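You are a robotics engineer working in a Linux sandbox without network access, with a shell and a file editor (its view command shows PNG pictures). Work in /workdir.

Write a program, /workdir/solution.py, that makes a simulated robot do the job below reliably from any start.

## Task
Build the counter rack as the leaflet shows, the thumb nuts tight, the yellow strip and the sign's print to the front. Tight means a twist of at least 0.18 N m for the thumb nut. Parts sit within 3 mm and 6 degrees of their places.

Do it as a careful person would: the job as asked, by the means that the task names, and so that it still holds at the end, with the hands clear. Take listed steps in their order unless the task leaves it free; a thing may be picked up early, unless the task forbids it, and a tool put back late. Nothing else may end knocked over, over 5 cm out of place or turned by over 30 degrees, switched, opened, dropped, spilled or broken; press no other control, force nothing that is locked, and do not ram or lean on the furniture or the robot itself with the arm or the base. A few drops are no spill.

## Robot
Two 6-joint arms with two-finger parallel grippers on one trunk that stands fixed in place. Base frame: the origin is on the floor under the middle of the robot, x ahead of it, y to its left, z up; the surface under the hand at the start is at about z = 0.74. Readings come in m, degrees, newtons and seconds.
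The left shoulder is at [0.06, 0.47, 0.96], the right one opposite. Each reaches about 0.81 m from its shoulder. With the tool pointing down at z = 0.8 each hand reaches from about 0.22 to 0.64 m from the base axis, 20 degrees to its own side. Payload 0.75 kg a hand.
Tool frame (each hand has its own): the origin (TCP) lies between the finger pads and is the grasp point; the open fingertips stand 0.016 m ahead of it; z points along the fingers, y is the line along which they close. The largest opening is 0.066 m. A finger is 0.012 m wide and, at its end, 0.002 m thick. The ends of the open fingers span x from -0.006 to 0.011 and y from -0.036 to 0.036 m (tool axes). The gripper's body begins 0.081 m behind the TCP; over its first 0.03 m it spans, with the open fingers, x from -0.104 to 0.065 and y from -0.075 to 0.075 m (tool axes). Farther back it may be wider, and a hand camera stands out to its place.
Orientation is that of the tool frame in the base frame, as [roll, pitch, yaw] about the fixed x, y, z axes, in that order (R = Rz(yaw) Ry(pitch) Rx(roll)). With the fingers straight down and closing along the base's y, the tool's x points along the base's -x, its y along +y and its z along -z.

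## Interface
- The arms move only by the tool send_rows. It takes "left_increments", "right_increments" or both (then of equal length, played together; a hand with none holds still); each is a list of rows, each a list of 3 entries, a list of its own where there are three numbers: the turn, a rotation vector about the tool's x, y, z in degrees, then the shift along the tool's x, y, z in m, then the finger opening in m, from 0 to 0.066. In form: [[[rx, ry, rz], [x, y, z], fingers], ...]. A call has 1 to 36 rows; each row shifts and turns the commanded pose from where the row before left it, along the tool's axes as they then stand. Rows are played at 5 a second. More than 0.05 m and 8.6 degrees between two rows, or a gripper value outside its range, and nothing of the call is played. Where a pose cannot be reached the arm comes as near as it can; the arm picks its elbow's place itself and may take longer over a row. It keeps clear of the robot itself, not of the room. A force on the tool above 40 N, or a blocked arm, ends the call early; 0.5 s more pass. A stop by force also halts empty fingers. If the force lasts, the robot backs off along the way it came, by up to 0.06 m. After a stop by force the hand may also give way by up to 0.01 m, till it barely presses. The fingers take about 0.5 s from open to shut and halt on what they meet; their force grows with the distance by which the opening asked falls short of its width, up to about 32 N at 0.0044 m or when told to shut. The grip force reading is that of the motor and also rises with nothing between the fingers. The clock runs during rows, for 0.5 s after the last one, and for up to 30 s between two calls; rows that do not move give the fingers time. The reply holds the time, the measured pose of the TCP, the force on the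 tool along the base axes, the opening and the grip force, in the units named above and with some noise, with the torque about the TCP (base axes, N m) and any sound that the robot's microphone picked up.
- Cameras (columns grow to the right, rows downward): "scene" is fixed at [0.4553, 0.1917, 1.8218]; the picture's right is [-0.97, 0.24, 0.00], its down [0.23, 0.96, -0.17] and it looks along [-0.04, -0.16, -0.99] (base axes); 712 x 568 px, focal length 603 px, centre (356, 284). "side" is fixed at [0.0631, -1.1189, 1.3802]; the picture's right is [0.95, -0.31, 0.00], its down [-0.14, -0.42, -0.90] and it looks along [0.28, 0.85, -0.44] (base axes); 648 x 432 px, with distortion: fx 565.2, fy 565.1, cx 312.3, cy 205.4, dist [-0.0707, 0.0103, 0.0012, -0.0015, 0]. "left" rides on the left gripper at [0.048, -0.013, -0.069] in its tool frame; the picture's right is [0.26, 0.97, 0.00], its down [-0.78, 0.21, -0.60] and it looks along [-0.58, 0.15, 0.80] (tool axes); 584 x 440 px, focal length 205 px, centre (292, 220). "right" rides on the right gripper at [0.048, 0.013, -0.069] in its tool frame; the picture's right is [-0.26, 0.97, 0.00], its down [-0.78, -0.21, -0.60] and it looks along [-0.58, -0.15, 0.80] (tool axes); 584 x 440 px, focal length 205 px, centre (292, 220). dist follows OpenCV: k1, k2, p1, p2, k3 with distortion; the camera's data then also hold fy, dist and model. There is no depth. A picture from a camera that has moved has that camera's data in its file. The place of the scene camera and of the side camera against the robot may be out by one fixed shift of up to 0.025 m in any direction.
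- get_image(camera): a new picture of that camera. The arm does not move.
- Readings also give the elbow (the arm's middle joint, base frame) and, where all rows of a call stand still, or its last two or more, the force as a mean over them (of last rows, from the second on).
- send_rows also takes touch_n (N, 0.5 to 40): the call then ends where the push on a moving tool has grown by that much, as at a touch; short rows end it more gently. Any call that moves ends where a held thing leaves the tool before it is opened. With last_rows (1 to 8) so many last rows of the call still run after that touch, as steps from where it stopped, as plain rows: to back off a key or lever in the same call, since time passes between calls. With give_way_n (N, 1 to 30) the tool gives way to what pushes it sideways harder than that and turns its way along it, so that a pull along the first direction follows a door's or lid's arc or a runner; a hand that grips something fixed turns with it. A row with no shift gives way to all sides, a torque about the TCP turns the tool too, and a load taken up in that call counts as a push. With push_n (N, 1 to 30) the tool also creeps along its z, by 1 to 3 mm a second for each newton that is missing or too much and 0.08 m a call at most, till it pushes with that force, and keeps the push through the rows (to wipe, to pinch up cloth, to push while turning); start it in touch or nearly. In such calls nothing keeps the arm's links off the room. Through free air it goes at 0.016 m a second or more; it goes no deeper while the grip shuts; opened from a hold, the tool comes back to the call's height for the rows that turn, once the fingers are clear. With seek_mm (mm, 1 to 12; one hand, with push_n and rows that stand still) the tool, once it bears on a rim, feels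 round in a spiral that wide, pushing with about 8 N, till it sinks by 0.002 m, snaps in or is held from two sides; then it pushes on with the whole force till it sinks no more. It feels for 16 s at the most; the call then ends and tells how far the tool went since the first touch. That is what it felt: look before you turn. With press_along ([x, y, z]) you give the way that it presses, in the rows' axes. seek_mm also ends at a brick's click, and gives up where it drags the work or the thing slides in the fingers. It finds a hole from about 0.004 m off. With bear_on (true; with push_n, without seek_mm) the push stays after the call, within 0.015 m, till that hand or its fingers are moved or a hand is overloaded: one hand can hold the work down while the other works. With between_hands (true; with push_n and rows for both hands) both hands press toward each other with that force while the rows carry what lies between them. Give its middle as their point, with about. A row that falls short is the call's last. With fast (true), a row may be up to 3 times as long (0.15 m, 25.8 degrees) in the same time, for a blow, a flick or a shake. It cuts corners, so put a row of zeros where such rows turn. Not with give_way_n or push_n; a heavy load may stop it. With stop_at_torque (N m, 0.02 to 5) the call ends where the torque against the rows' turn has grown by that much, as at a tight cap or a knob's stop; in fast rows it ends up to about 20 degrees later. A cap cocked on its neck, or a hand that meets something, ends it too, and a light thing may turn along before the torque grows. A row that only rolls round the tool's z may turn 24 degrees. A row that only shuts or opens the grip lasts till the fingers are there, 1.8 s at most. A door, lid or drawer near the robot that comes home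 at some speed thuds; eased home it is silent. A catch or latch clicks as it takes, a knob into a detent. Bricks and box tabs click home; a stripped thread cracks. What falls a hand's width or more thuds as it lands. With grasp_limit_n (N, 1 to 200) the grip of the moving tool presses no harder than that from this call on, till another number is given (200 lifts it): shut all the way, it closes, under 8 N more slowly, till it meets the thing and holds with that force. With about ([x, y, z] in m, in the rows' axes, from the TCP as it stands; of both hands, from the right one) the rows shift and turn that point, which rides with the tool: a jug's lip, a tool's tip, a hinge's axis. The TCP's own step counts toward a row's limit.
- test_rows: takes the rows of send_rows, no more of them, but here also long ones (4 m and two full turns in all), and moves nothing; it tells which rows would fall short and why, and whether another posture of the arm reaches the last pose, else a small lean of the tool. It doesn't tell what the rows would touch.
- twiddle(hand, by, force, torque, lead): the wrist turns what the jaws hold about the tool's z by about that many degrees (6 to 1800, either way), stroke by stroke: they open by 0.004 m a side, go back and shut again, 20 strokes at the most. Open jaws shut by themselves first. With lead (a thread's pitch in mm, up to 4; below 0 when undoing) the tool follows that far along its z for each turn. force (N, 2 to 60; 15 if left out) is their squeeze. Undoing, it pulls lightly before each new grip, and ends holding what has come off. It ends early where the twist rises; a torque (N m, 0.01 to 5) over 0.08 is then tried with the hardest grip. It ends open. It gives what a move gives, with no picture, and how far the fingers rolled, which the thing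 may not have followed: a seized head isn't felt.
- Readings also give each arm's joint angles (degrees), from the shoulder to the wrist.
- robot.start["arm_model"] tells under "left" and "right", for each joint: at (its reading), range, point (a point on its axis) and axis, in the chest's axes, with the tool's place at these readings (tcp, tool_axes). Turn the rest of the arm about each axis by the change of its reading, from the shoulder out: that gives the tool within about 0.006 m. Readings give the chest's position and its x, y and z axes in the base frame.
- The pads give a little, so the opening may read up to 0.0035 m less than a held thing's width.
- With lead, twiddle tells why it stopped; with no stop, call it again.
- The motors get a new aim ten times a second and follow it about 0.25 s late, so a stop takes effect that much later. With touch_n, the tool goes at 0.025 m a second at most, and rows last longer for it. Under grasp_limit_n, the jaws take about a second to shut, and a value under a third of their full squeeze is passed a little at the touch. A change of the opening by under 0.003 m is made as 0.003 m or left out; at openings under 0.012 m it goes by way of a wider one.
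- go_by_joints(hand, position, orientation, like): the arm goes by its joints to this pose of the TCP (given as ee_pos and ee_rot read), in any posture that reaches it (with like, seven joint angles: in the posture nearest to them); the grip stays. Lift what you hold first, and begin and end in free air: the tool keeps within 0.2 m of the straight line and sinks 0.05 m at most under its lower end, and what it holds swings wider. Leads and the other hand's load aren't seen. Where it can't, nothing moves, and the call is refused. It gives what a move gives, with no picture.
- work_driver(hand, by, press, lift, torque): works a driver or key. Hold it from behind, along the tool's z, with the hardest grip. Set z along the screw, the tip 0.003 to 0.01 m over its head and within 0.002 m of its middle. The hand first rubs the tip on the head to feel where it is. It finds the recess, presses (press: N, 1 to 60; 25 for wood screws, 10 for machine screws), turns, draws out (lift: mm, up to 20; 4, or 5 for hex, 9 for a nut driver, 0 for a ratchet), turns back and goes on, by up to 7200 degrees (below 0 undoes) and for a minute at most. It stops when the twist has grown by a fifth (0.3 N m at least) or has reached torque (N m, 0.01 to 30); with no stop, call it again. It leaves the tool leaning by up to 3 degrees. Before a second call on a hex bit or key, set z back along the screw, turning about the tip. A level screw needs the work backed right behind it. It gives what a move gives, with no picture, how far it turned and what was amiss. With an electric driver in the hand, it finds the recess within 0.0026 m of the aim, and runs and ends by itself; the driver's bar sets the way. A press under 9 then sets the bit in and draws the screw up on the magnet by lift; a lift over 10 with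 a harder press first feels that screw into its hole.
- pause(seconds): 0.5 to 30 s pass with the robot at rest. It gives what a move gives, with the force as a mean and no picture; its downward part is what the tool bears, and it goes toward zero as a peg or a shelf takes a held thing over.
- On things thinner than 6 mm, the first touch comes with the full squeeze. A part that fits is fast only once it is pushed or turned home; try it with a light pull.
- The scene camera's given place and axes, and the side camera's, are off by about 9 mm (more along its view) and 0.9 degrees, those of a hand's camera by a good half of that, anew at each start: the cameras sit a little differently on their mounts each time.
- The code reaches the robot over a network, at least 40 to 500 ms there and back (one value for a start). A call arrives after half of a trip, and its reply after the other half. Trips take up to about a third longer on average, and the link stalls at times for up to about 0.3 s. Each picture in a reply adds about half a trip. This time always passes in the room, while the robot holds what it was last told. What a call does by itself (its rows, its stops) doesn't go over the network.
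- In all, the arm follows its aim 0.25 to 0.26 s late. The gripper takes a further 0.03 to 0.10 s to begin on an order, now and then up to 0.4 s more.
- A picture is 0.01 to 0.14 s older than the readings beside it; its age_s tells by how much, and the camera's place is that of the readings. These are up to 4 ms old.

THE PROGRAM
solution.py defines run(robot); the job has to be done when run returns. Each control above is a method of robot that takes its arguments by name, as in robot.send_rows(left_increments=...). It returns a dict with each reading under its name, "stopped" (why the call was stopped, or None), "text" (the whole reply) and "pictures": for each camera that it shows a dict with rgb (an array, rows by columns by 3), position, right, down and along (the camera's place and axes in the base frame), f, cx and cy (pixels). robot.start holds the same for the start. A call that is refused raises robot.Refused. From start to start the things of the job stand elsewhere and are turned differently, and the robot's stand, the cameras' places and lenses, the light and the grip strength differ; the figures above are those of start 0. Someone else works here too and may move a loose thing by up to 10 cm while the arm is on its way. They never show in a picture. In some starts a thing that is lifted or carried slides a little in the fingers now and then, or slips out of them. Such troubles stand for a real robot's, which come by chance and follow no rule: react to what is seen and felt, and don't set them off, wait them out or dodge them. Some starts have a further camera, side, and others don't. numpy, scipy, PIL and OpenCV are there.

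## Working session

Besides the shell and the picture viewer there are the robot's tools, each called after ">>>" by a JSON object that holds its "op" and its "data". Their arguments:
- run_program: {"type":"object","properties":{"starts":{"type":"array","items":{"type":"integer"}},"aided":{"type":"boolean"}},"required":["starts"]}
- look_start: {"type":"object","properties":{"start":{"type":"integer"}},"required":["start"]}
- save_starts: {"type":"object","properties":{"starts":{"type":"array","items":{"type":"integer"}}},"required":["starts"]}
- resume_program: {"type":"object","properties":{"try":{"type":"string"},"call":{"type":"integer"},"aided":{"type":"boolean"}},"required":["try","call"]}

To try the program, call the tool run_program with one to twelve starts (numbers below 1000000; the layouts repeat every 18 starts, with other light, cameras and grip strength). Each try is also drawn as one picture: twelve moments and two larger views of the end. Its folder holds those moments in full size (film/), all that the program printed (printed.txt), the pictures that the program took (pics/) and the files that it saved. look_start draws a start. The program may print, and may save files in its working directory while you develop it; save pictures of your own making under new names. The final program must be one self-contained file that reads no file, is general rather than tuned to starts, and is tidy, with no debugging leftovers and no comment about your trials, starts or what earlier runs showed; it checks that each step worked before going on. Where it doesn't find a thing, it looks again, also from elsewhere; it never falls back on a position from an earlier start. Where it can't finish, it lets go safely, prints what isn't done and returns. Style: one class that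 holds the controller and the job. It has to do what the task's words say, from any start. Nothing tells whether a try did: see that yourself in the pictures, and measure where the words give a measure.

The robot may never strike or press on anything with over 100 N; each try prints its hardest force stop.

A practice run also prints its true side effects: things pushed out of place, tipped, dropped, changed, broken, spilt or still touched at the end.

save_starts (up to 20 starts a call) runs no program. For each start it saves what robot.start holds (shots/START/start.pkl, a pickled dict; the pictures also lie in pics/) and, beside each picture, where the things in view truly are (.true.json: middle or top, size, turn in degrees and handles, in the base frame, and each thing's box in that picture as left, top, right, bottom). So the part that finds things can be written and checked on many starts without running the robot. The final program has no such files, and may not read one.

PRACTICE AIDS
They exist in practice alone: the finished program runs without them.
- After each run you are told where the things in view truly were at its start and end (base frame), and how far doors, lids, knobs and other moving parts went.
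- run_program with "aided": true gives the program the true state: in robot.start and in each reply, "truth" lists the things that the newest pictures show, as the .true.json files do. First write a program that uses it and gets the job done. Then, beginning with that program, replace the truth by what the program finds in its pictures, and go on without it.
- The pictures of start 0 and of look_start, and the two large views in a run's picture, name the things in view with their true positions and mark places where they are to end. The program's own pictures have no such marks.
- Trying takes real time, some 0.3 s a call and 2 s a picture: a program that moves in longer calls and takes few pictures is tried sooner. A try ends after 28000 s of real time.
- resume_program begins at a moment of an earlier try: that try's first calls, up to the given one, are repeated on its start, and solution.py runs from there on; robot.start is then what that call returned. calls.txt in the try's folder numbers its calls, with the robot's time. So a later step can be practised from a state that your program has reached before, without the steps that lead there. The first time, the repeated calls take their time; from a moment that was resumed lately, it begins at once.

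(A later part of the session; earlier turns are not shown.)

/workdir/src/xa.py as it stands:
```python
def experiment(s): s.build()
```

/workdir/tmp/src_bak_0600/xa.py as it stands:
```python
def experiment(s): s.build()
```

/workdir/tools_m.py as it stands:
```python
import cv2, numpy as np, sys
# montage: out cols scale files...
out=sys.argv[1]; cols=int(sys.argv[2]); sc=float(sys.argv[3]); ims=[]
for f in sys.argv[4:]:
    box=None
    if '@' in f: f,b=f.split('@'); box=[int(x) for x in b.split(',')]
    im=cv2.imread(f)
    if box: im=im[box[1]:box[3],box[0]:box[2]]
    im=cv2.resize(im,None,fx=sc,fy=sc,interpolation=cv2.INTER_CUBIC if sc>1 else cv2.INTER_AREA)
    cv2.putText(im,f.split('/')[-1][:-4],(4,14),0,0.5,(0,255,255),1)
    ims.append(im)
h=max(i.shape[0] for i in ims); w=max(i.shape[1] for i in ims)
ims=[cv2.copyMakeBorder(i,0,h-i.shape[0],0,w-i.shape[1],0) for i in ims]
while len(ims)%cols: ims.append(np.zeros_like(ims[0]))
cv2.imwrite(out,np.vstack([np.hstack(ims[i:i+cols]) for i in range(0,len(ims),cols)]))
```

View /workdir/tmp/a.png

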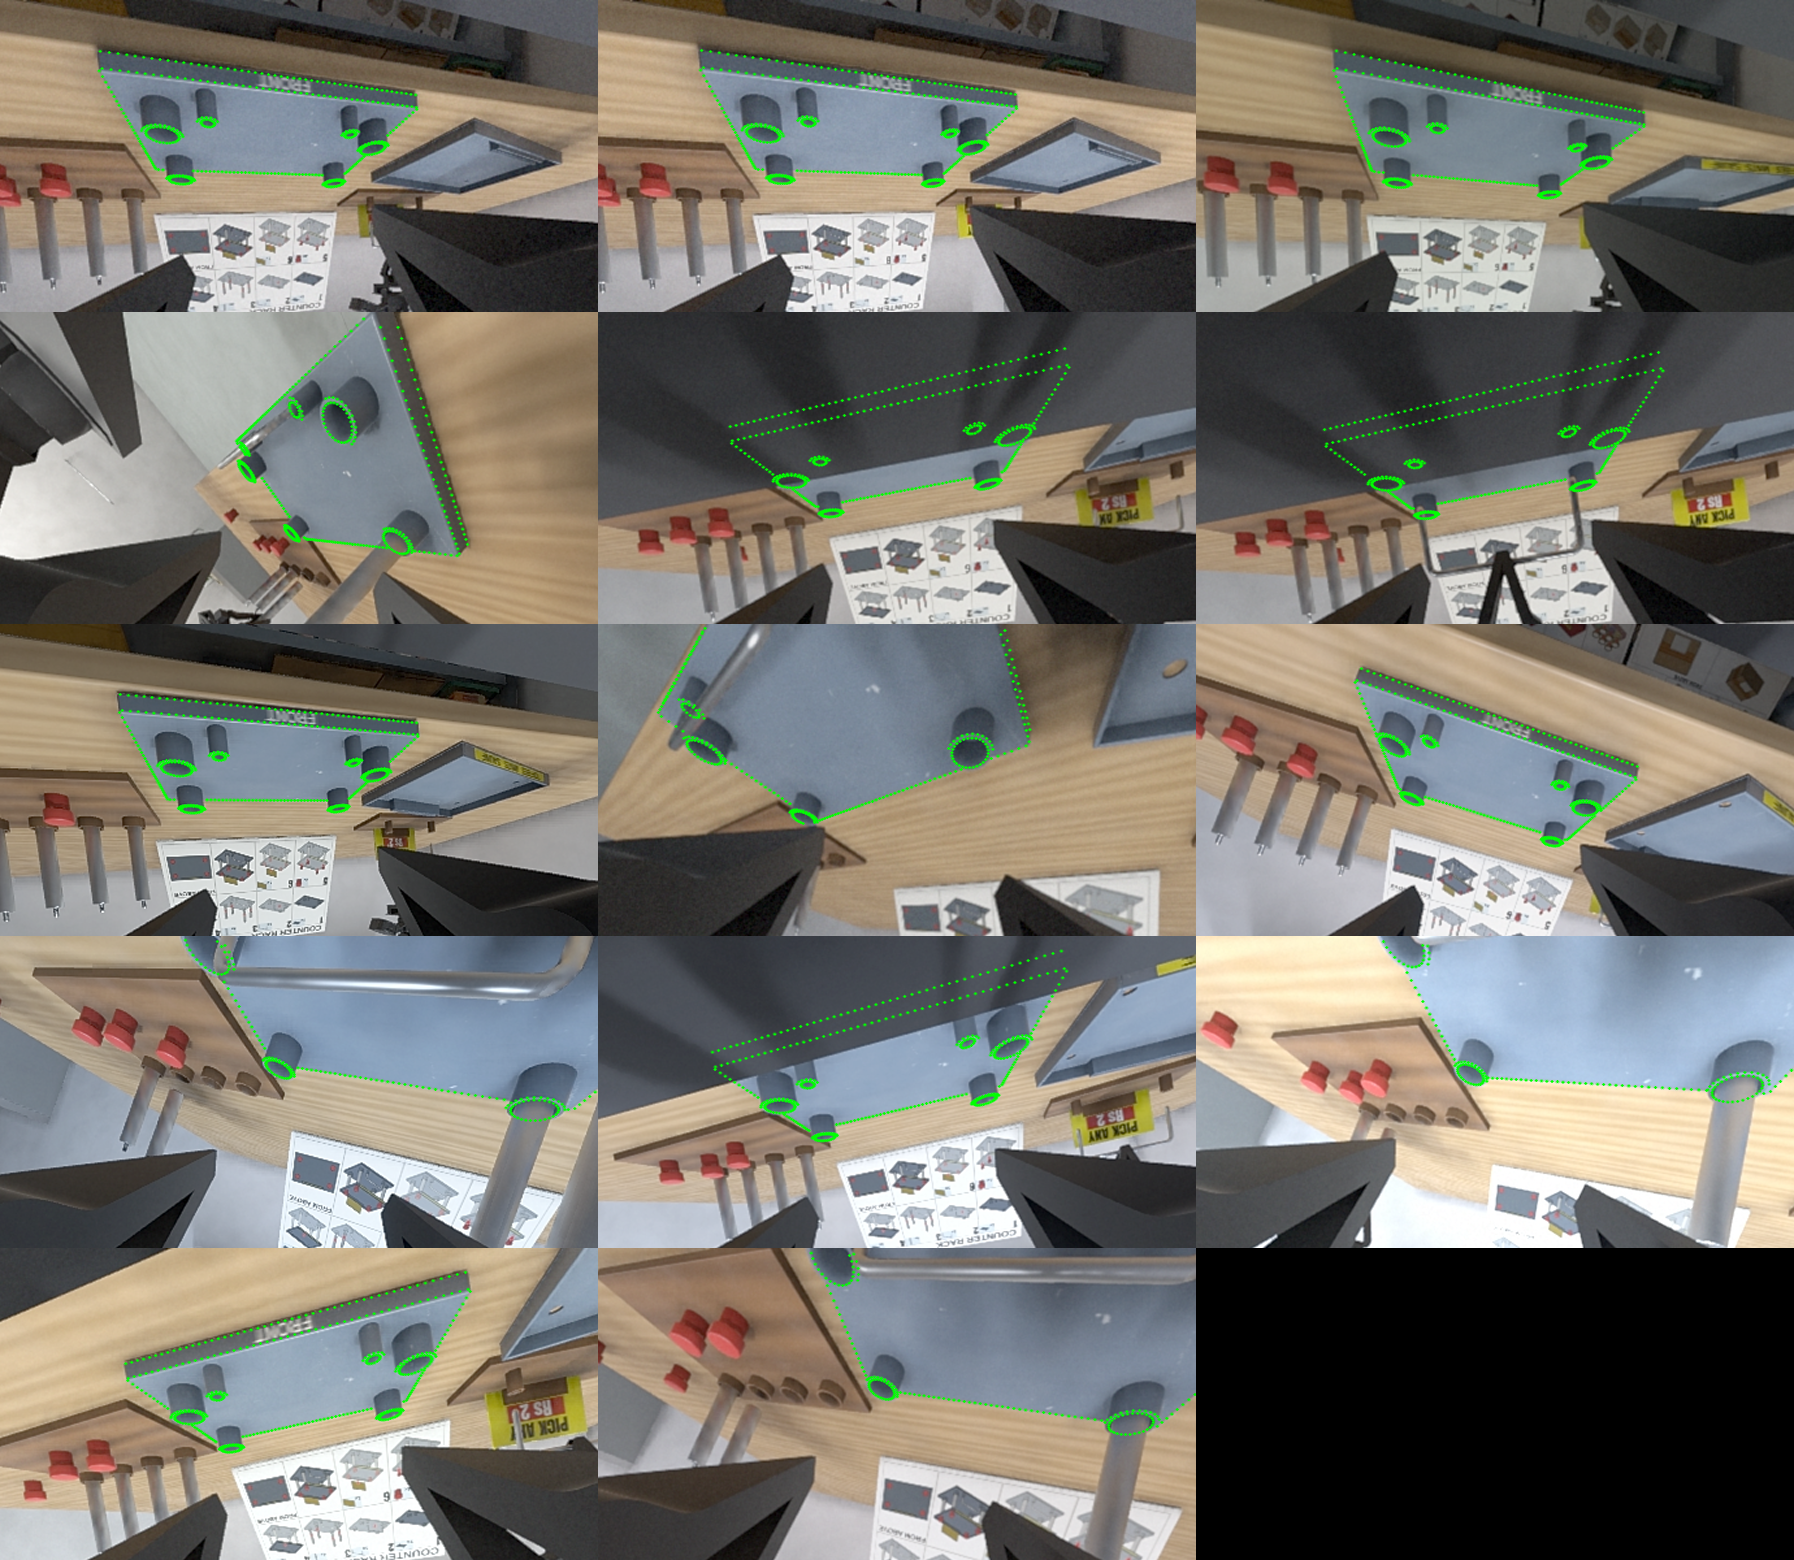

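```bash
cd /workdir/runs; awk '/===== post 1/,/===== post 2/' 033_start20/log.txt | sed -n 4,32p | cut -c1-150; cat ../tmp/t41.py; python3 ../tools_m.py ../tmp/a.png 4 0.7 033_start20/v180_post.jpg@250,0,950,700 033_start20/v184_post.jpg@250,0,950,700 033_start20/v185_post.jpg@250,0,950,700 033_start20/v236_post.jpg@250,0,950,700 033_start20/v237_post.jpg@250,0,950,700  033_start20/v258_post.jpg@250,0,950,700 033_start20/v259_post.jpg@250,0,950,700 033_start20/v258_base.jpg@250,0,950,700
```

```text
[172] PICK post right cost 2.6 lean 36 35 [ 39.  41.  74. -38.  51.  76.] [55. 56. 44.  5. 46. -9.] to [0.4512 0.1045 0.7568]
[174]   fit ['right'] post 73 0.82 strain 1.5 [-1.7 -0.7 -0.4 -0.2 -0.2  0. ] sd [0.6 1.3 1.2]
[176] settle right True 1 [-1.4 -0.1 -2.2] -> [ 0.5 -0.2 -0.8] [ 0. -0. -0.]
[180]   fit ['right'] post 49 0.58 strain 2.1 [ 0.3  0.5 -1.7  0.5 -0.3 -0.2] sd [1.5 0.3 0.4]
[180]   fit ['right'] post 49 0.59 strain 0.9 [-0.1  0.6 -2.1  0.5 -0.8 -0.3] sd [1.4 0.3 0.6]
[180]   held [ 0.6  0.5  1.6  0.5  0.5 -0.1] open 0.0188 [([0.583, -0.174, 0.83], -98.0, 1, [0.761, 0.9])]
[182]   fit ['left'] base 151 0.71 strain 0.4 [-1.   0.6 -1.8 -0.3  0.3  0. ] sd [0.5 0.3 0.3]
[182] WATCHER True [-0.1029  0.1418  0.0997] 64
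[184]   fit ['right'] base 44 0.92 strain 1.0 [ 1.7  3.2 -0.5 -0.  -0.2 -0.1] sd [0.8 1.1 1.9]
[185]   fit ['left'] base 161 0.75 strain 0.5 [-0.3  0.1 -0.2 -0.1  0.1  0. ] sd [0.4 0.2 0.2]
[185]   fit ['right', 'left'] post 94 0.61 strain 2.4 [-0.5  0.7 -2.   0.5 -0.1 -0.2] sd [0.8 0.3 0.4]
[185]   fit ['right', 'left'] post 97 0.63 strain 0.9 [-0.8  0.8 -2.4  0.4 -0.5 -0.3] sd [1.  0.3 0.5]
[192] settle right False 6 [-0.5 -2.5 -2.5] -> [ 2.5  5.4 10.5] [ 1.5 -0.6 -0.2]
[193]   fit ['right'] base 39 0.8 strain 0.8 [-0.1  0.6 -0.2 -0.2 -0.1  0.1] sd [0.8 0.8 1.8]
[194]   fit ['left'] base 131 0.58 strain 0.3 [ 0.1 -0.2 -0.2  0.   0.  -0. ] sd [0.5 0.2 0.3]
[194]   fit ['right', 'left'] post 97 0.62 strain 3.2 [ 3.1 -2.5 -1.8 -1.3 -2.1  0.6] sd [0.8 0.3 0.4]
[194]   fit ['right', 'left'] post 102 0.65 strain 1.4 [ 2.  -2.3 -2.1 -1.3 -2.2  0.8] sd [1.  0.3 0.4]
[194] miss post [-2.3 -4.  36.3 -1.9 -0.4  0.6] TRUE (array([-97.2,  47.7, 107. ]), 'tilt', 2, 'yaw', 69, [0.777, 0.916])
[201] settle right False 6 [-0.8 -0.5 -2.9] -> [2.4 4.2 7.4] [ 0.9 -0.8  0.3]
[202]   fit ['right'] base 20 0.59 strain 0.5 [ 0.7 -0.5  0.5  0.1 -0.1 -0. ] sd [0.9 0.9 1.8]
[203]   fit ['left'] base 160 0.7 strain 0.3 [-0.2  0.2  0.  -0.  -0.   0. ] sd [0.4 0.2 0.2]
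[203]   fit ['right', 'left'] post 75 0.47 strain 5.4 [13.8  2.5  0.1  1.5 -7.5 -0.7] sd [0.8 0.2 0.9]
[203]   fit ['right', 'left'] post 100 0.67 strain 2.4 [ 18.6   2.1  -5.    1.1 -10.7  -0.7] sd [1.  0.2 0.4]
[203] miss post [10.3  4.7 30.4  2.6 -7.1 -1.3] TRUE (array([-90.2,  48.6, 107. ]), 'tilt', 7, 'yaw', 70, [0.777, 0.917])
[209] settle right True 5 [ 4.4 -3.   3.4] -> [-0.1  1.   2.1] [0.1 0.1 0.1]
[210]   fit ['right'] base 12 1.0 strain 0.9 [ 1.3  0.9 -0.  -0.1 -0.  -0.1] sd [1.1 1.1 1.7]
[211]   fit ['left'] base 158 0.7 strain 0.5 [-0.4 -0.   0.1 -0.   0.1  0. ] sd [0.4 0.2 0.2]
[211]   fit ['right', 'left'] post 53 0.39 strain 3.6 [10.1 -1.3 -0.4 -0.6 -4.6  0.4] sd [1.6 0.6 0.8]
[211]   fit ['right', 'left'] post 98 0.8 strain 2.4 [ 20.7  -2.9  -5.   -1.5 -10.2   1.3] sd [1.3 0.4 1.6]
import sys,glob
exec(open('/workdir/src/lib.py').read())
exec(''.join(open(f).read() for f in sorted(glob.glob('/workdir/src/p[5-8]*_*.py'))))
import re
def episodes(run):
    out=[]; L=open(f'/workdir/runs/{run}/log.txt').read().split('\n'); held=None; cur=None
    V=load_views(run)
    for i,v in enumerate(V):
        h=[h for h in HANDS if v.hold[h]]
        k=(h[0],v.hold[h[0]][0]) if h else None
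        if k!=held and k and k[1]!='nut': cur=dict(run=run,hand=k[0],kind=k[1],views=[],before=V[i-1]); out.append(cur)
        if k and k[1]!='nut': cur['views'].append(v)
        held=k
    return out
NUTS=1;OWN=(1,.5,1);WAT=.4
class Off(RackBuilder):
    def __init__(s): s.reserved=[]; s.watched=None
    def tool(s,hand): return s.v.tools[hand]
    def look(s,hand,doubt=(1.5,.3)):
        v=s.q.pop(0); assert v.hand==hand; w=SimpleNamespace(**v.__dict__); w.doubt=doubt; s.v=v; s.seen.append(w); return w
def truth(v,kind,near=None):
    T=[t for t in v.truth or [] if NAMES.get(t['name'])==kind]
    if near is not None: T=sorted(T,key=lambda t:norm(np.array(t['centre'][:2])-near[:2]))
    return T[0] if T else None
def replay(ep,watch=True,limit=6):
    s=Off(); hand,kind,V=ep['hand'],ep['kind'],ep['views']; s.seen=[]; s.q=list(V); res=[]
    s.parts=[make_part(k,p.copy()) for k,p in V[0].parts]; s.base,s.pan=s.parts[:2]
    H=V[0].hold[hand][1]; part=min(s.of_kind(kind),key=lambda p:norm(p.place[:3,3]-(V[0].tool@H)[:3,3]))
    for p in s.parts:
        if p is not part and p.kind in('guard','post','pan','nut') and norm(apply(inverse(s.base.place),p.place[:3,3])[:2]/[.12,.08])<1.4 and p.place[2,3]>.752: p.carrier=s.base; p.fitted=True
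    if kind=='guard':
        t=Off(); v=t.v=ep['before']; t.parts=[make_part(k,p.copy()) for k,p in v.parts]; t.arms={h:SimpleNamespace(held=None,hold=None) for h in HANDS}
        B,t.guard,t.sign=[t.of_kind(k)[0] for k in('sign board','guard','sign')]; t.pan=t.parts[1]; t.sign.carrier=B
        if kind=='guard': t.guard.carrier=B
        p=t.of_kind(kind)[0]; t.pinpoint(p,v); g=(0,0,GUARD_BAR if kind=='guard' else .066); H2=H@inverse(part.place)@p.place; H=shift(y=apply(H,g)[1]-apply(H2,g)[1])@H2
    if kind!='post':
        g=min((g for c,g in STYLES[kind].grips),key=lambda g:norm(to_twist(H@g)*[1,1,1,.1,.1,.1])); pinch=g@pose(PINCH)
        H=pose(PINCH)@from_twist(to_twist(pose(-PINCH)@H@pinch)*[1,0,1,kind=='guard',1,0])@inverse(pinch)
    s.arms={h:SimpleNamespace(held=None,hold=None) for h in HANDS}; arm=s.arms[hand]; arm.held,arm.hold,arm.grasp,arm.looseness=part,H,H,1
    s.check_hold(hand,s.look(hand)); first=tw(inverse(H)@arm.hold)
    rack=[s.base]+s.of_kind('post') if kind=='pan' else [s.pan]+s.of_kind('nut')*NUTS if kind=='sign' else [s.base]
    while s.q and len(res)<limit:
        if s.q[0].hand!=hand:
            s.watcher=s.q[0].hand; s.watched=s.find(rack,s.look(s.watcher,(5,1.2)),4,1.5); s.rack_doubt=4; continue
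        if len(s.q)<2 or s.q[1].hand==hand or s.watched is None: break
        if not watch: w=s.watched; s.watched=None
        try: s.measure(hand,rack)
        except RuntimeError as e: res.append((s.v.n,str(e))); break
        if not watch: s.watched=w; s.v=s.q.pop(0)
        v=s.v; B=truth(v,rack[0].kind); T=truth(v,kind,part.place[:3,3])
        if not(B and T): continue
        yaw=np.clip(heading(rack[0].place[:3,0]),(B['yaw']-.5)*DEG,(B['yaw']+.5)*DEG); M=shift(*B['centre'][:2],B['foot_top_z'][0])@turn(2,yaw)
        rel=inverse(rack[0].place)@part.place; c=apply(rel,(part.points.min(0)+part.points.max(0))/2)
        res.append((v.n,((c-apply(inverse(M),T['centre']))*1e3).round(1),tw(rel)[3:].round(1),T['tilt'],round(wrap((T['yaw']-B['yaw'])*DEG)/DEG),round(T['foot_top_z'][0]-B['foot_top_z'][0],3),tw(inverse(H)@arm.grasp).any()))
    return first,res,s
if __name__=='__main__':
    kinds=sys.argv[1].split(','); watch=int(sys.argv[2]); verbose=int(sys.argv[3]); E=[]
    for code in sys.argv[4:]: exec(code)
    for run in sorted(os.path.basename(f) for f in glob.glob('/workdir/runs/029_start*')):
        for ep in episodes(run):
            if ep['kind'] in kinds:
                first,res,s=replay(ep,watch,4)
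                if verbose: print(run,ep['kind'],'first',first)
                for r in res:
                    if verbose: print('   ',*r)
                    if len(r)>2: E.append(np.r_[r[1],norm(r[2][:2])-r[3]])
    E=np.array(E); print(kinds,len(E),'mean',E.mean(0).round(2),'rms',np.sqrt((E**2).mean(0)).round(2),'max',abs(E).max(0).round(1))
```

View /workdir/tmp/a.png

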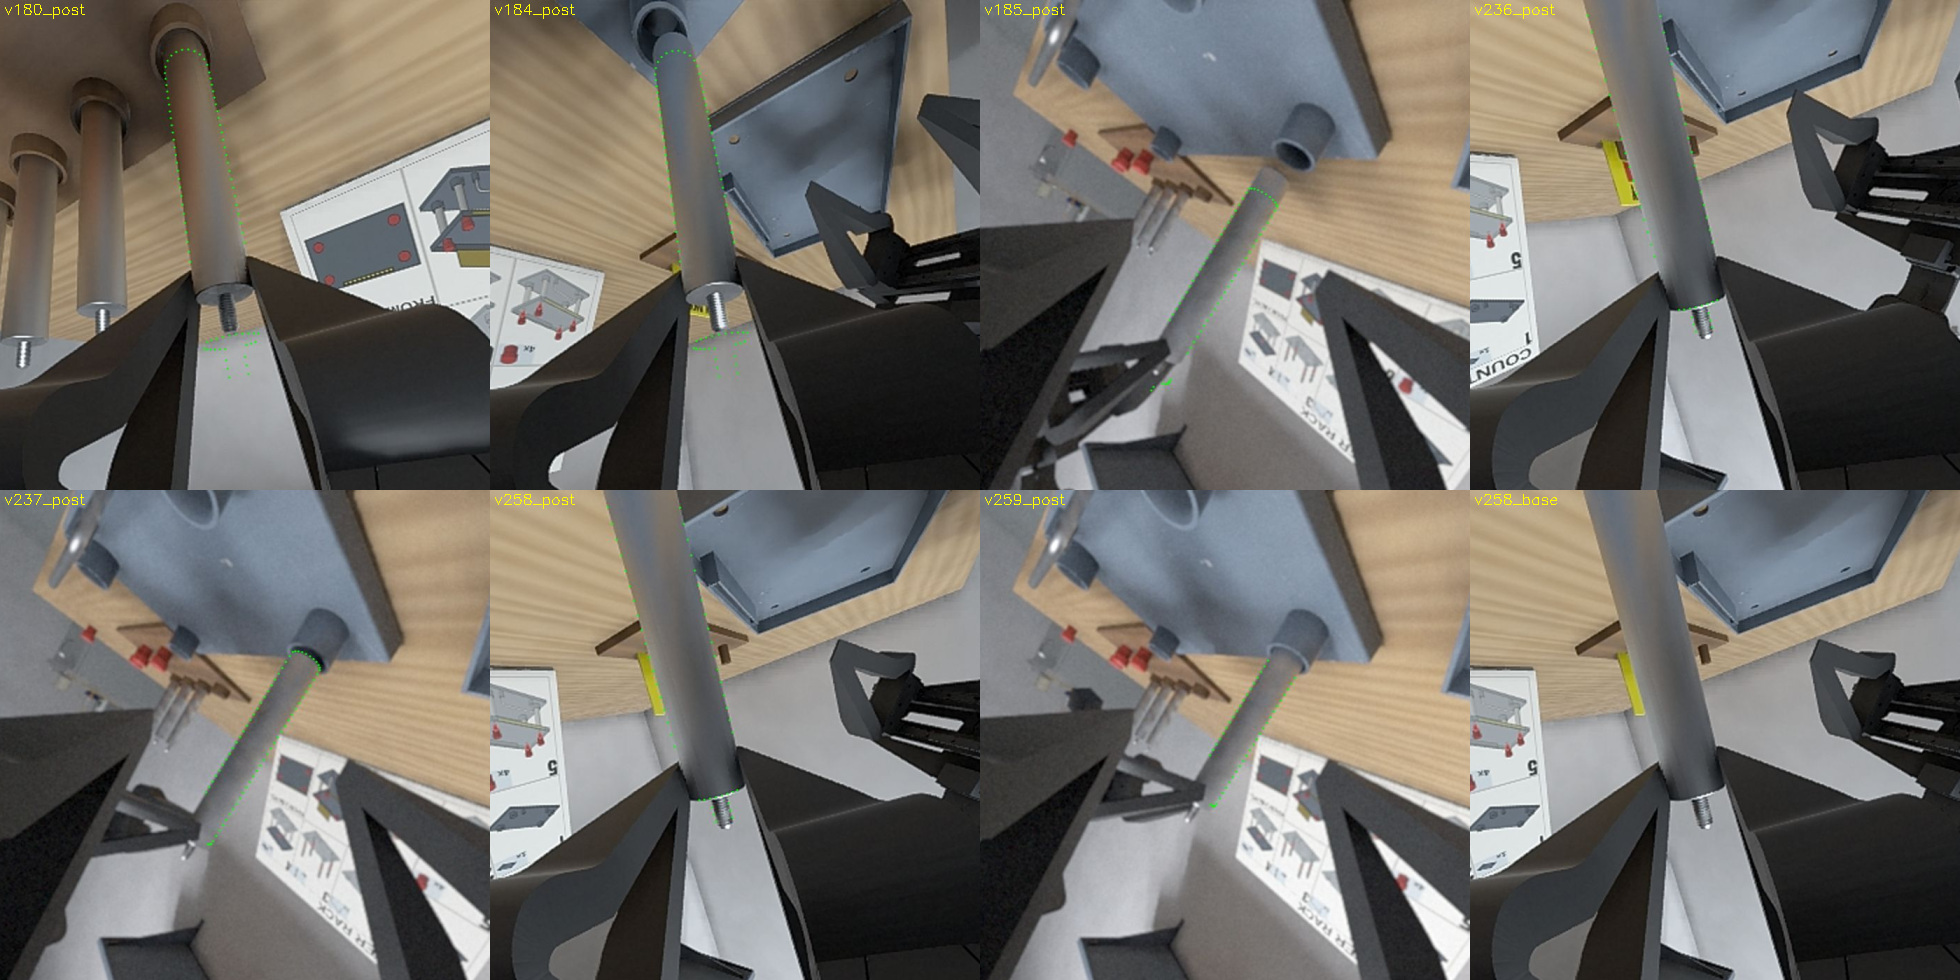

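```bash
cd /workdir/src; wc -l p*.py hook.py xa.py; cat p3_parts.py
```

```text
    45 p0_head.py
   122 p1_geom.py
   263 p2_vision.py
   281 p3_parts.py
   187 p3b_survey.py
    66 p4_styles.py
   389 p5_control.py
   175 p6_survey.py
   255 p7_hands.py
   399 p8_job.py
     4 p9_tail.py
   139 hook.py
     1 xa.py
  2326 total

def finger_outline(opening):
    lines = []
    for side in (1, -1):
        scale, gap = np.array([1, side, 1]) * MM, np.array([0, side * opening / 2, 0])
        for start, end, inward in (((8.76, 3.74, 13), (18.39, 24.74, -35), (-1, 0, 0)),
                                   ((-2.59, 0.4, 12), (-23.26, 6.13, -45), (0, side, 0))):
            lines.append(line(gap + scale * start, gap + scale * end, inward, -BRIGHT, 2.5 * MM))
    return np.vstack(lines)


def mask_fingers(view, tool, opening):
    """Marks the part of a hand camera's picture that its own fingers cover."""
    covered = np.zeros(view.free.shape, np.uint8)
    for side in (1, -1):
        corners = np.array([(-23.3, 6.1, -45), (-1.5, 0, 16), (8.2, 0, 16), (8.2, 2.4, 16), (18.4, 24.7, -35),
                            (26, 4, -45), (26, 40, -45)]) * [1, side, 1] * MM + [0, side * opening / 2, 0]
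        low, tip, inner, outer, high, near, far = project(view, apply(tool, corners))
        down, out = 1500 * unit(low - tip), 1500 * unit(high - outer)
        for polygon in ([low + down, tip, inner, outer, high + out, high + out + down],
                        [near, near + 1500 * unit(far - near), near + down]):
            cv2.fillPoly(covered, [np.round(polygon).astype(np.int32)], 1)
    view.free = cv2.dilate(covered, np.ones((7, 7), np.uint8)) == 0


def grid(*axes):
    return np.stack(np.meshgrid(*axes, indexing="ij"), -1).reshape(-1, len(axes))


def surface_points(solids, spacing=0.016):
    points = []
    for solid in solids:
        local = grid(*(np.linspace(-h, h, int(2 * h / spacing) + 2) for h in solid.half))
        local = local[(np.abs(local) > solid.half - 1e-9).sum(1) > solid.round]
        if solid.round:
            local[:, :2] = unit(local[:, :2]) * solid.half[0]
        points.append(apply(solid.frame, local))
    return np.vstack(points)


def distances(points, solids, most=0.04):
    """Each point's distance from the nearest solid, negative inside it, up to a limit."""
    least = np.full(len(points), float(most))
    for solid in solids:
        extent = np.abs(solid.frame[:3, :3]) @ solid.half + most
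        near = np.flatnonzero(points[:, 2] < solid.frame[2, 3] + extent[2])
        near = near[(np.abs(points[near] - solid.frame[:3, 3]) < extent).all(1)]
        if len(near):
            local = apply(inverse(solid.frame), points[near])
            if solid.round:
                beyond = np.c_[norm(local[:, :2]), np.abs(local[:, 2])] - solid.half[1:]
            else:
                beyond = np.abs(local) - solid.half
            least[near] = np.minimum(least[near], norm(np.maximum(beyond, 0)) + np.minimum(beyond.max(1), 0))
    return least


HAND_SOLIDS = [box((-0.02, 0, -0.11), (0.085, 0.075, 0.03)), box((0, 0, -0.18), (0.035, 0.035, 0.05)),
               box((0.05, 0, -0.072), (0.015, 0.03, 0.01)), box((0.004, 0, -0.055), (0.032, 0.06, 0.026)),
               box((0.003, 0, -0.008), (0.016, 0.03, 0.024))]
TABLE_SOLIDS = [box((0.6, 0, TABLE - 0.05), (0.45, 1, 0.05))]
TRUNK_SOLIDS = [box((-0.1, 0, 0.735), (0.27, 0.66, 0.1))] + [drum(*spot[:2], 0.8, 0.96, 0.08) for spot in SHOULDER.values()]
FOREARM_SOLIDS = [box((0.13, 0, 0), (0.16, 0.032, 0.032))]
BODY_POINTS, FOREARM_POINTS = surface_points(HAND_SOLIDS[:3], 0.02), surface_points(FOREARM_SOLIDS, 0.035)


def arm_solids(hand, tool):
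    return moved(tool, HAND_SOLIDS) + moved(forearm(hand, backward(hand, tool)), FOREARM_SOLIDS)


def forearm_points(hand, tool):
    return apply(forearm(hand, backward(hand, tool)), FOREARM_POINTS)


def hand_points(opening):
    """Points on the fingers, the camera and the body of a gripper, in the tool frame."""
    share, across, outer, side = grid(np.linspace(0, 1, 13), (0, 0.5, 1), (0, 1), (1, -1)).T
    low, high = -2 - 26 * share, 8 + 20 * share
    thick = 7 * share + outer * (2.4 + 25 * share)
    fingers = np.c_[low + across * (high - low), side * (opening / MM / 2 + thick), 16 - 72 * share]
    knuckles = grid((-30, 0, 36), np.array([-1, 1]) * (opening / MM / 2 + 35), (-50, -65))
    return np.vstack([fingers * MM, knuckles * MM, BODY_POINTS])


def gripping(point, yaw=0.0, lean=0.0, roll=0.0):
    """Tool pose that pinches a point from above: headed, rolled sideways, and leant over its camera."""
    return pose(point) @ turn(2, yaw) @ turn(0, roll) @ turn(1, lean) @ turn(0, np.pi) @ pose(-PINCH)


# The parts.
HALF_LENGTH, HALF_DEPTH = 0.125, 0.08
PLATE, SEAT = 0.014, 0.016
SOCKETS = [(x, y) for x in (-0.095, 0.095) for y in (0.048, -0.048)]
SOCKET_TOP, SOCKET_BORE, SOCKET_RADIUS = 0.038, 0.0119, 0.0147
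PEGS = [(-0.06, -0.068), (0.06, -0.068)]
PEG_TOP, PEG_BORE, PEG_RADIUS = 0.037, 0.0049, 0.0077
BOARD, POST_BOARD_HALF, SIGN_BOARD_HALF = 0.01, (0.115, 0.085), (0.1, 0.05)
CUPS = [(x, 0.045) for x in (-0.084, -0.028, 0.028, 0.084)]
STAND_Y, STAND_TOP, HOLDER_Y = -0.025, 0.034, 0.028
POST_RADIUS, POST_SHOULDER, POST_TOP, STUD_RADIUS = 0.01, 0.125, 0.138, 0.003
PAN_HEIGHT, PAN_WALL, PAN_FLOOR, HOLE_RADIUS = 0.017, 0.0028, 0.003, 0.0045
SLOT_Y, SLOT_TOP, SLOT_HALF, GROOVE_HALF, STRIP_HALF = 0.0708, 0.022, (0.064, 0.005), (0.0615, 0.0028), (0.1, 0.0062)
NUT_RADIUS, NUT_HEIGHT, NUT_HEAD, NECK_RADIUS, NECK_HEIGHT = 0.0133, 0.0305, 0.025, 0.0105, 0.0175
PITCH, STROKE, TIGHT = 0.001, 300 * DEG, 0.29
WIRE, GUARD_BAR = 0.003, 0.055
SIGN_HALF, SIGN_HEIGHT, SIGN_THICKNESS = 0.06, 0.075, 0.003

TUBES = ([(x, y, SOCKET_TOP, SOCKET_BORE, SOCKET_RADIUS) for x, y in SOCKETS]
         + [(x, y, PEG_TOP, PEG_BORE, PEG_RADIUS) for x, y in PEGS])
BASE_SOLIDS = ([box((0, 0, PLATE / 2), (HALF_LENGTH, HALF_DEPTH, PLATE / 2))]
               + [drum(x, y, PLATE, top, radius) for x, y, top, _, radius in TUBES])
PAN_SOLIDS = ([box((0, 0, PAN_FLOOR / 2), (HALF_LENGTH, HALF_DEPTH, PAN_FLOOR / 2)),
               box((0, SLOT_Y, SLOT_TOP / 2), (*SLOT_HALF, SLOT_TOP / 2))]
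              + [box((side * (HALF_LENGTH - MM), 0, PAN_HEIGHT / 2), (MM, HALF_DEPTH, PAN_HEIGHT / 2))
                 for side in (1, -1)]
              + [box((0, side * (HALF_DEPTH - MM), PAN_HEIGHT / 2), (HALF_LENGTH, MM, PAN_HEIGHT / 2))
                 for side in (1, -1)])
POST_SOLIDS = [drum(0, 0, 0, POST_SHOULDER, POST_RADIUS), drum(0, 0, POST_SHOULDER, POST_TOP, STUD_RADIUS)]
NUT_SOLIDS = [drum(0, 0, 0, NECK_HEIGHT, NECK_RADIUS), drum(0, 0, NECK_HEIGHT, NUT_HEIGHT, NUT_RADIUS)]
GUARD_SOLIDS = ([box((0, 0, GUARD_BAR), (0.06 + WIRE, WIRE, WIRE))] + [drum(x, 0, 0, GUARD_BAR, WIRE) for x, _ in PEGS])
SIGN_SOLIDS = [box((0, 0, SIGN_HEIGHT / 2), (SIGN_HALF, SIGN_THICKNESS / 2, SIGN_HEIGHT / 2))]


def unhidden(edges, eye, solids):
    edges = np.vstack(edges)
    return edges[~hidden(edges[:, :3], eye, solids)]


def silhouette(low, high, eye, height):
    """Of the lower and upper edge of an upright wall, the samples that stand out against the background."""
    return np.vstack([edge[facing(edge, eye) == (eye[2] > level) ^ upper]
                      for edge, level, upper in ((low, height[0], False), (high, height[1], True))])


def drum_outline(low, high, radius, eye, contrast, count=24):
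    ends = [ring((0, 0, z), radius, contrast, count) for z in (low, high)]
    edges = [silhouette(*ends, eye, (low, high))]
    if norm(eye[:2]) > 1.5 * radius:
        edges.append(rod((0, 0, low), (0, 0, high), radius, eye, contrast, 3 * MM))
    return np.vstack(edges)


def base_outline(eye):
    edges = [rectangle((0, 0, PLATE), HALF_LENGTH, HALF_DEPTH, BLUE)]
    for x, y, top, bore, radius in TUBES:
        count = int(2000 * radius)
        rim = ring((x, y, top), radius, BRIGHT, count)
        edges += [ring((x, y, top), bore, -BRIGHT, count), rim[facing(rim, eye)]]
    return unhidden(edges, eye, BASE_SOLIDS)


def block_outline(centre, half_x, half_y, low, high, eye, backdrop, flank, foot):
    """A block's edges, with the contrasts of its top against the backdrop and its sides, and of its foot."""
    top, bottom = (rectangle((*centre, z), half_x, half_y, contrast) for z, contrast in ((high, flank), (low, foot)))
    near = facing(top, eye)
    top[~near, 9:] = backdrop
    return np.vstack([top, bottom[near]])


def pan_outline(eye):
    rim, floor = (rectangle((0, 0, z), HALF_LENGTH - PAN_WALL, HALF_DEPTH - PAN_WALL, sign * BRIGHT)
                  for z, sign in ((PAN_HEIGHT, -1), (PAN_FLOOR, 1)))
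    rim[facing(rim, eye), 9:] = ANY
    edges = [block_outline((0, 0), HALF_LENGTH, HALF_DEPTH, 0, PAN_HEIGHT, eye, BLUE, BLUE + BRIGHT / 2, ANY),
             block_outline((0, SLOT_Y), *SLOT_HALF, PAN_FLOOR, SLOT_TOP, eye, ANY, BRIGHT, -BRIGHT),
             rim, floor[~facing(floor, eye)]]
    edges += [ring((x, y, PAN_FLOOR), HOLE_RADIUS, ANY, 16) for x, y in SOCKETS]
    if eye[2] < 0.3:
        edges += [line((x, y, PAN_FLOOR), (x, y, SLOT_TOP), (-x, 0, 0), ANY, 2 * MM)
                  for x, y in grid((-1, 1), (-1, 1)) * SLOT_HALF + (0, SLOT_Y)]
    if 0.6 * norm(eye) < eye[2] < 0.3:
        groove = rectangle((0, SLOT_Y, SLOT_TOP), *GROOVE_HALF, -BRIGHT, 4 * MM)
        edges.append(groove[facing(groove, eye) | (abs(eye[1] - SLOT_Y) < 0.2 * eye[2])])
    if eye[1] < -HALF_DEPTH - 0.05 * norm(eye):
        wall = shift(0, -HALF_DEPTH, PAN_HEIGHT / 2) @ turn(0, np.pi / 2)
        edges.append(placed(wall, rectangle((0, 0, 0), *STRIP_HALF, YELLOW, 4 * MM)))
    return unhidden(edges, eye, PAN_SOLIDS)


def post_outline(eye):
    foot = ring((0, 0, 0), POST_RADIUS, ANY)
    edges = [ring((0, 0, POST_SHOULDER), POST_RADIUS, BLUE, 32), foot[facing(foot, eye)]]
    if norm(eye[:2]) > 2 * POST_RADIUS:
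        edges += [rod((0, 0, 0), (0, 0, POST_SHOULDER), POST_RADIUS, eye, ANY),
                  rod((0, 0, POST_SHOULDER + 4 * MM), (0, 0, POST_TOP - MM), STUD_RADIUS, eye, ANY)]
    return unhidden(edges, eye, POST_SOLIDS)


def nut_outline(eye):
    head = drum_outline(NECK_HEIGHT, NUT_HEIGHT, NUT_RADIUS, eye, RED)
    neck = drum_outline(0, NECK_HEIGHT, NECK_RADIUS, eye, RED)
    beyond = [eye + 2 * (edge[:, :3] - eye) for edge in (head, neck)]
    return np.vstack([head[~hidden(beyond[0], eye, NUT_SOLIDS[:1])], neck[~hidden(beyond[1], eye, NUT_SOLIDS[1:])]])


def cap(centre, outward, eye, contrast):
    """The outline of the round end of a wire."""
    towards = unit(eye - centre)
    ahead = unit(outward - outward @ towards * towards)
    frame = pose(centre, np.array([ahead, np.cross(towards, ahead), towards]).T)
    return placed(frame, ring(np.zeros(3), WIRE, contrast, 14)[[-2, -1, 0, 1]])


def guard_outline(eye):
    edges = [rod((-0.057, 0, GUARD_BAR), (0.057, 0, GUARD_BAR), WIRE, eye, ANY, 3 * MM)]
    bar = moved(shift(z=GUARD_BAR) @ turn(1, np.pi / 2), [drum(0, 0, -0.062, 0.062, WIRE + MM)])
    for x, _ in PEGS:
        foot = ring((x, 0, 0), WIRE, ANY, 12)
        edges += [unhidden([rod((x, 0, 0), (x, 0, GUARD_BAR), WIRE, eye, ANY, 3 * MM), foot[facing(foot, eye)]], eye, bar),
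                  cap(np.array([x, 0, GUARD_BAR]), np.array([x, 0, 0.06]), eye, ANY)]
    return np.vstack(edges)


def sign_outline(eye):
    upright = shift(z=SIGN_HEIGHT / 2) @ turn(0, np.pi / 2)
    local, half = apply(inverse(upright), eye), SIGN_THICKNESS / 2
    faces = [rectangle((0, 0, z), SIGN_HALF, SIGN_HEIGHT / 2, YELLOW, 3 * MM) for z in (-half, half)]
    edges = [silhouette(*faces, local, (-half, half))]
    if local[2] < -half:
        faces[0][:, 9:] = np.where(facing(faces[0], local)[:, None], -YELLOW, ANY)
        edges = [faces[0], faces[1][facing(faces[1], local)]]
    if local[2] > 0.25 * norm(local):
        edges.append(rectangle((0, -0.0045, half), 0.036, 0.0115, RED, 3 * MM))
    return placed(upright, np.vstack(edges))


def board_outline(half_x, half_y, eye):
    return silhouette(*(rectangle((0, 0, z), half_x, half_y, -BRIGHT) for z in (0, BOARD)), eye, (0, BOARD))


def post_board_outline(eye):
    return board_outline(*POST_BOARD_HALF, eye)


def sign_board_outline(eye):
    bores = [ring((x, STAND_Y, STAND_TOP), PEG_BORE, -BRIGHT, 16) for x, _ in PEGS if norm(eye) < 0.4]
    return np.vstack([board_outline(*SIGN_BOARD_HALF, eye), *bores])


KINDS = {
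    "base": (base_outline, BASE_SOLIDS),
    "pan": (pan_outline, PAN_SOLIDS),
    "post": (post_outline, POST_SOLIDS),
    "nut": (nut_outline, NUT_SOLIDS),
    "guard": (guard_outline, GUARD_SOLIDS),
    "sign": (sign_outline, SIGN_SOLIDS),
    "post board": (post_board_outline, [box((0, 0, BOARD / 2), (*POST_BOARD_HALF, BOARD / 2))]
                   + [drum(x, y, BOARD, 0.024, 0.0135) for x, y in CUPS]),
    "sign board": (sign_board_outline, [box((0, 0, BOARD / 2), (*SIGN_BOARD_HALF, BOARD / 2)),
                                        box((0, HOLDER_Y, 0.02), (0.04, 0.006, 0.01))]
                   + [drum(x, STAND_Y, BOARD, STAND_TOP, PEG_RADIUS) for x, _ in PEGS]),
    "leaflet": (None, moved(turn(0, -20 * DEG), [box((0, 0.05, 0.15), (0.22, 0.05, 0.15))])),
}
# The flat things: the contrast against the table and its size, and the height of the edge that shows it.
FLAT = {"base": (BLUE, 0.5, PLATE), "pan": (BLUE, 0.5, PAN_HEIGHT),
        "post board": (-BRIGHT, 0.25, BOARD), "sign board": (-BRIGHT, 0.25, BOARD)}


def make_part(kind, place, carrier=None):
    outline, solids = KINDS[kind]
    return SimpleNamespace(kind=kind, place=place, carrier=carrier, outline=outline, solids=solids,
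                           points=surface_points(solids), fitted=False, examined=False)


def solids_of(parts):
    return [solid for part in parts for solid in moved(part.place, part.solids)]


def without(parts, others):
    return [part for part in parts if not any(part is other for other in others)]


def joined(parts):
    """The outline of several parts together, in the frame of the first."""
    members = [(inverse(parts[0].place) @ part.place, part) for part in parts]

    def outline(eye):
        edges = [placed(local, part.outline(apply(inverse(local), eye))) for local, part in members]
        return unhidden(edges, eye, [solid for local, part in members for solid in moved(local, part.solids)])

    return outline if len(parts) > 1 else parts[0].outline
```

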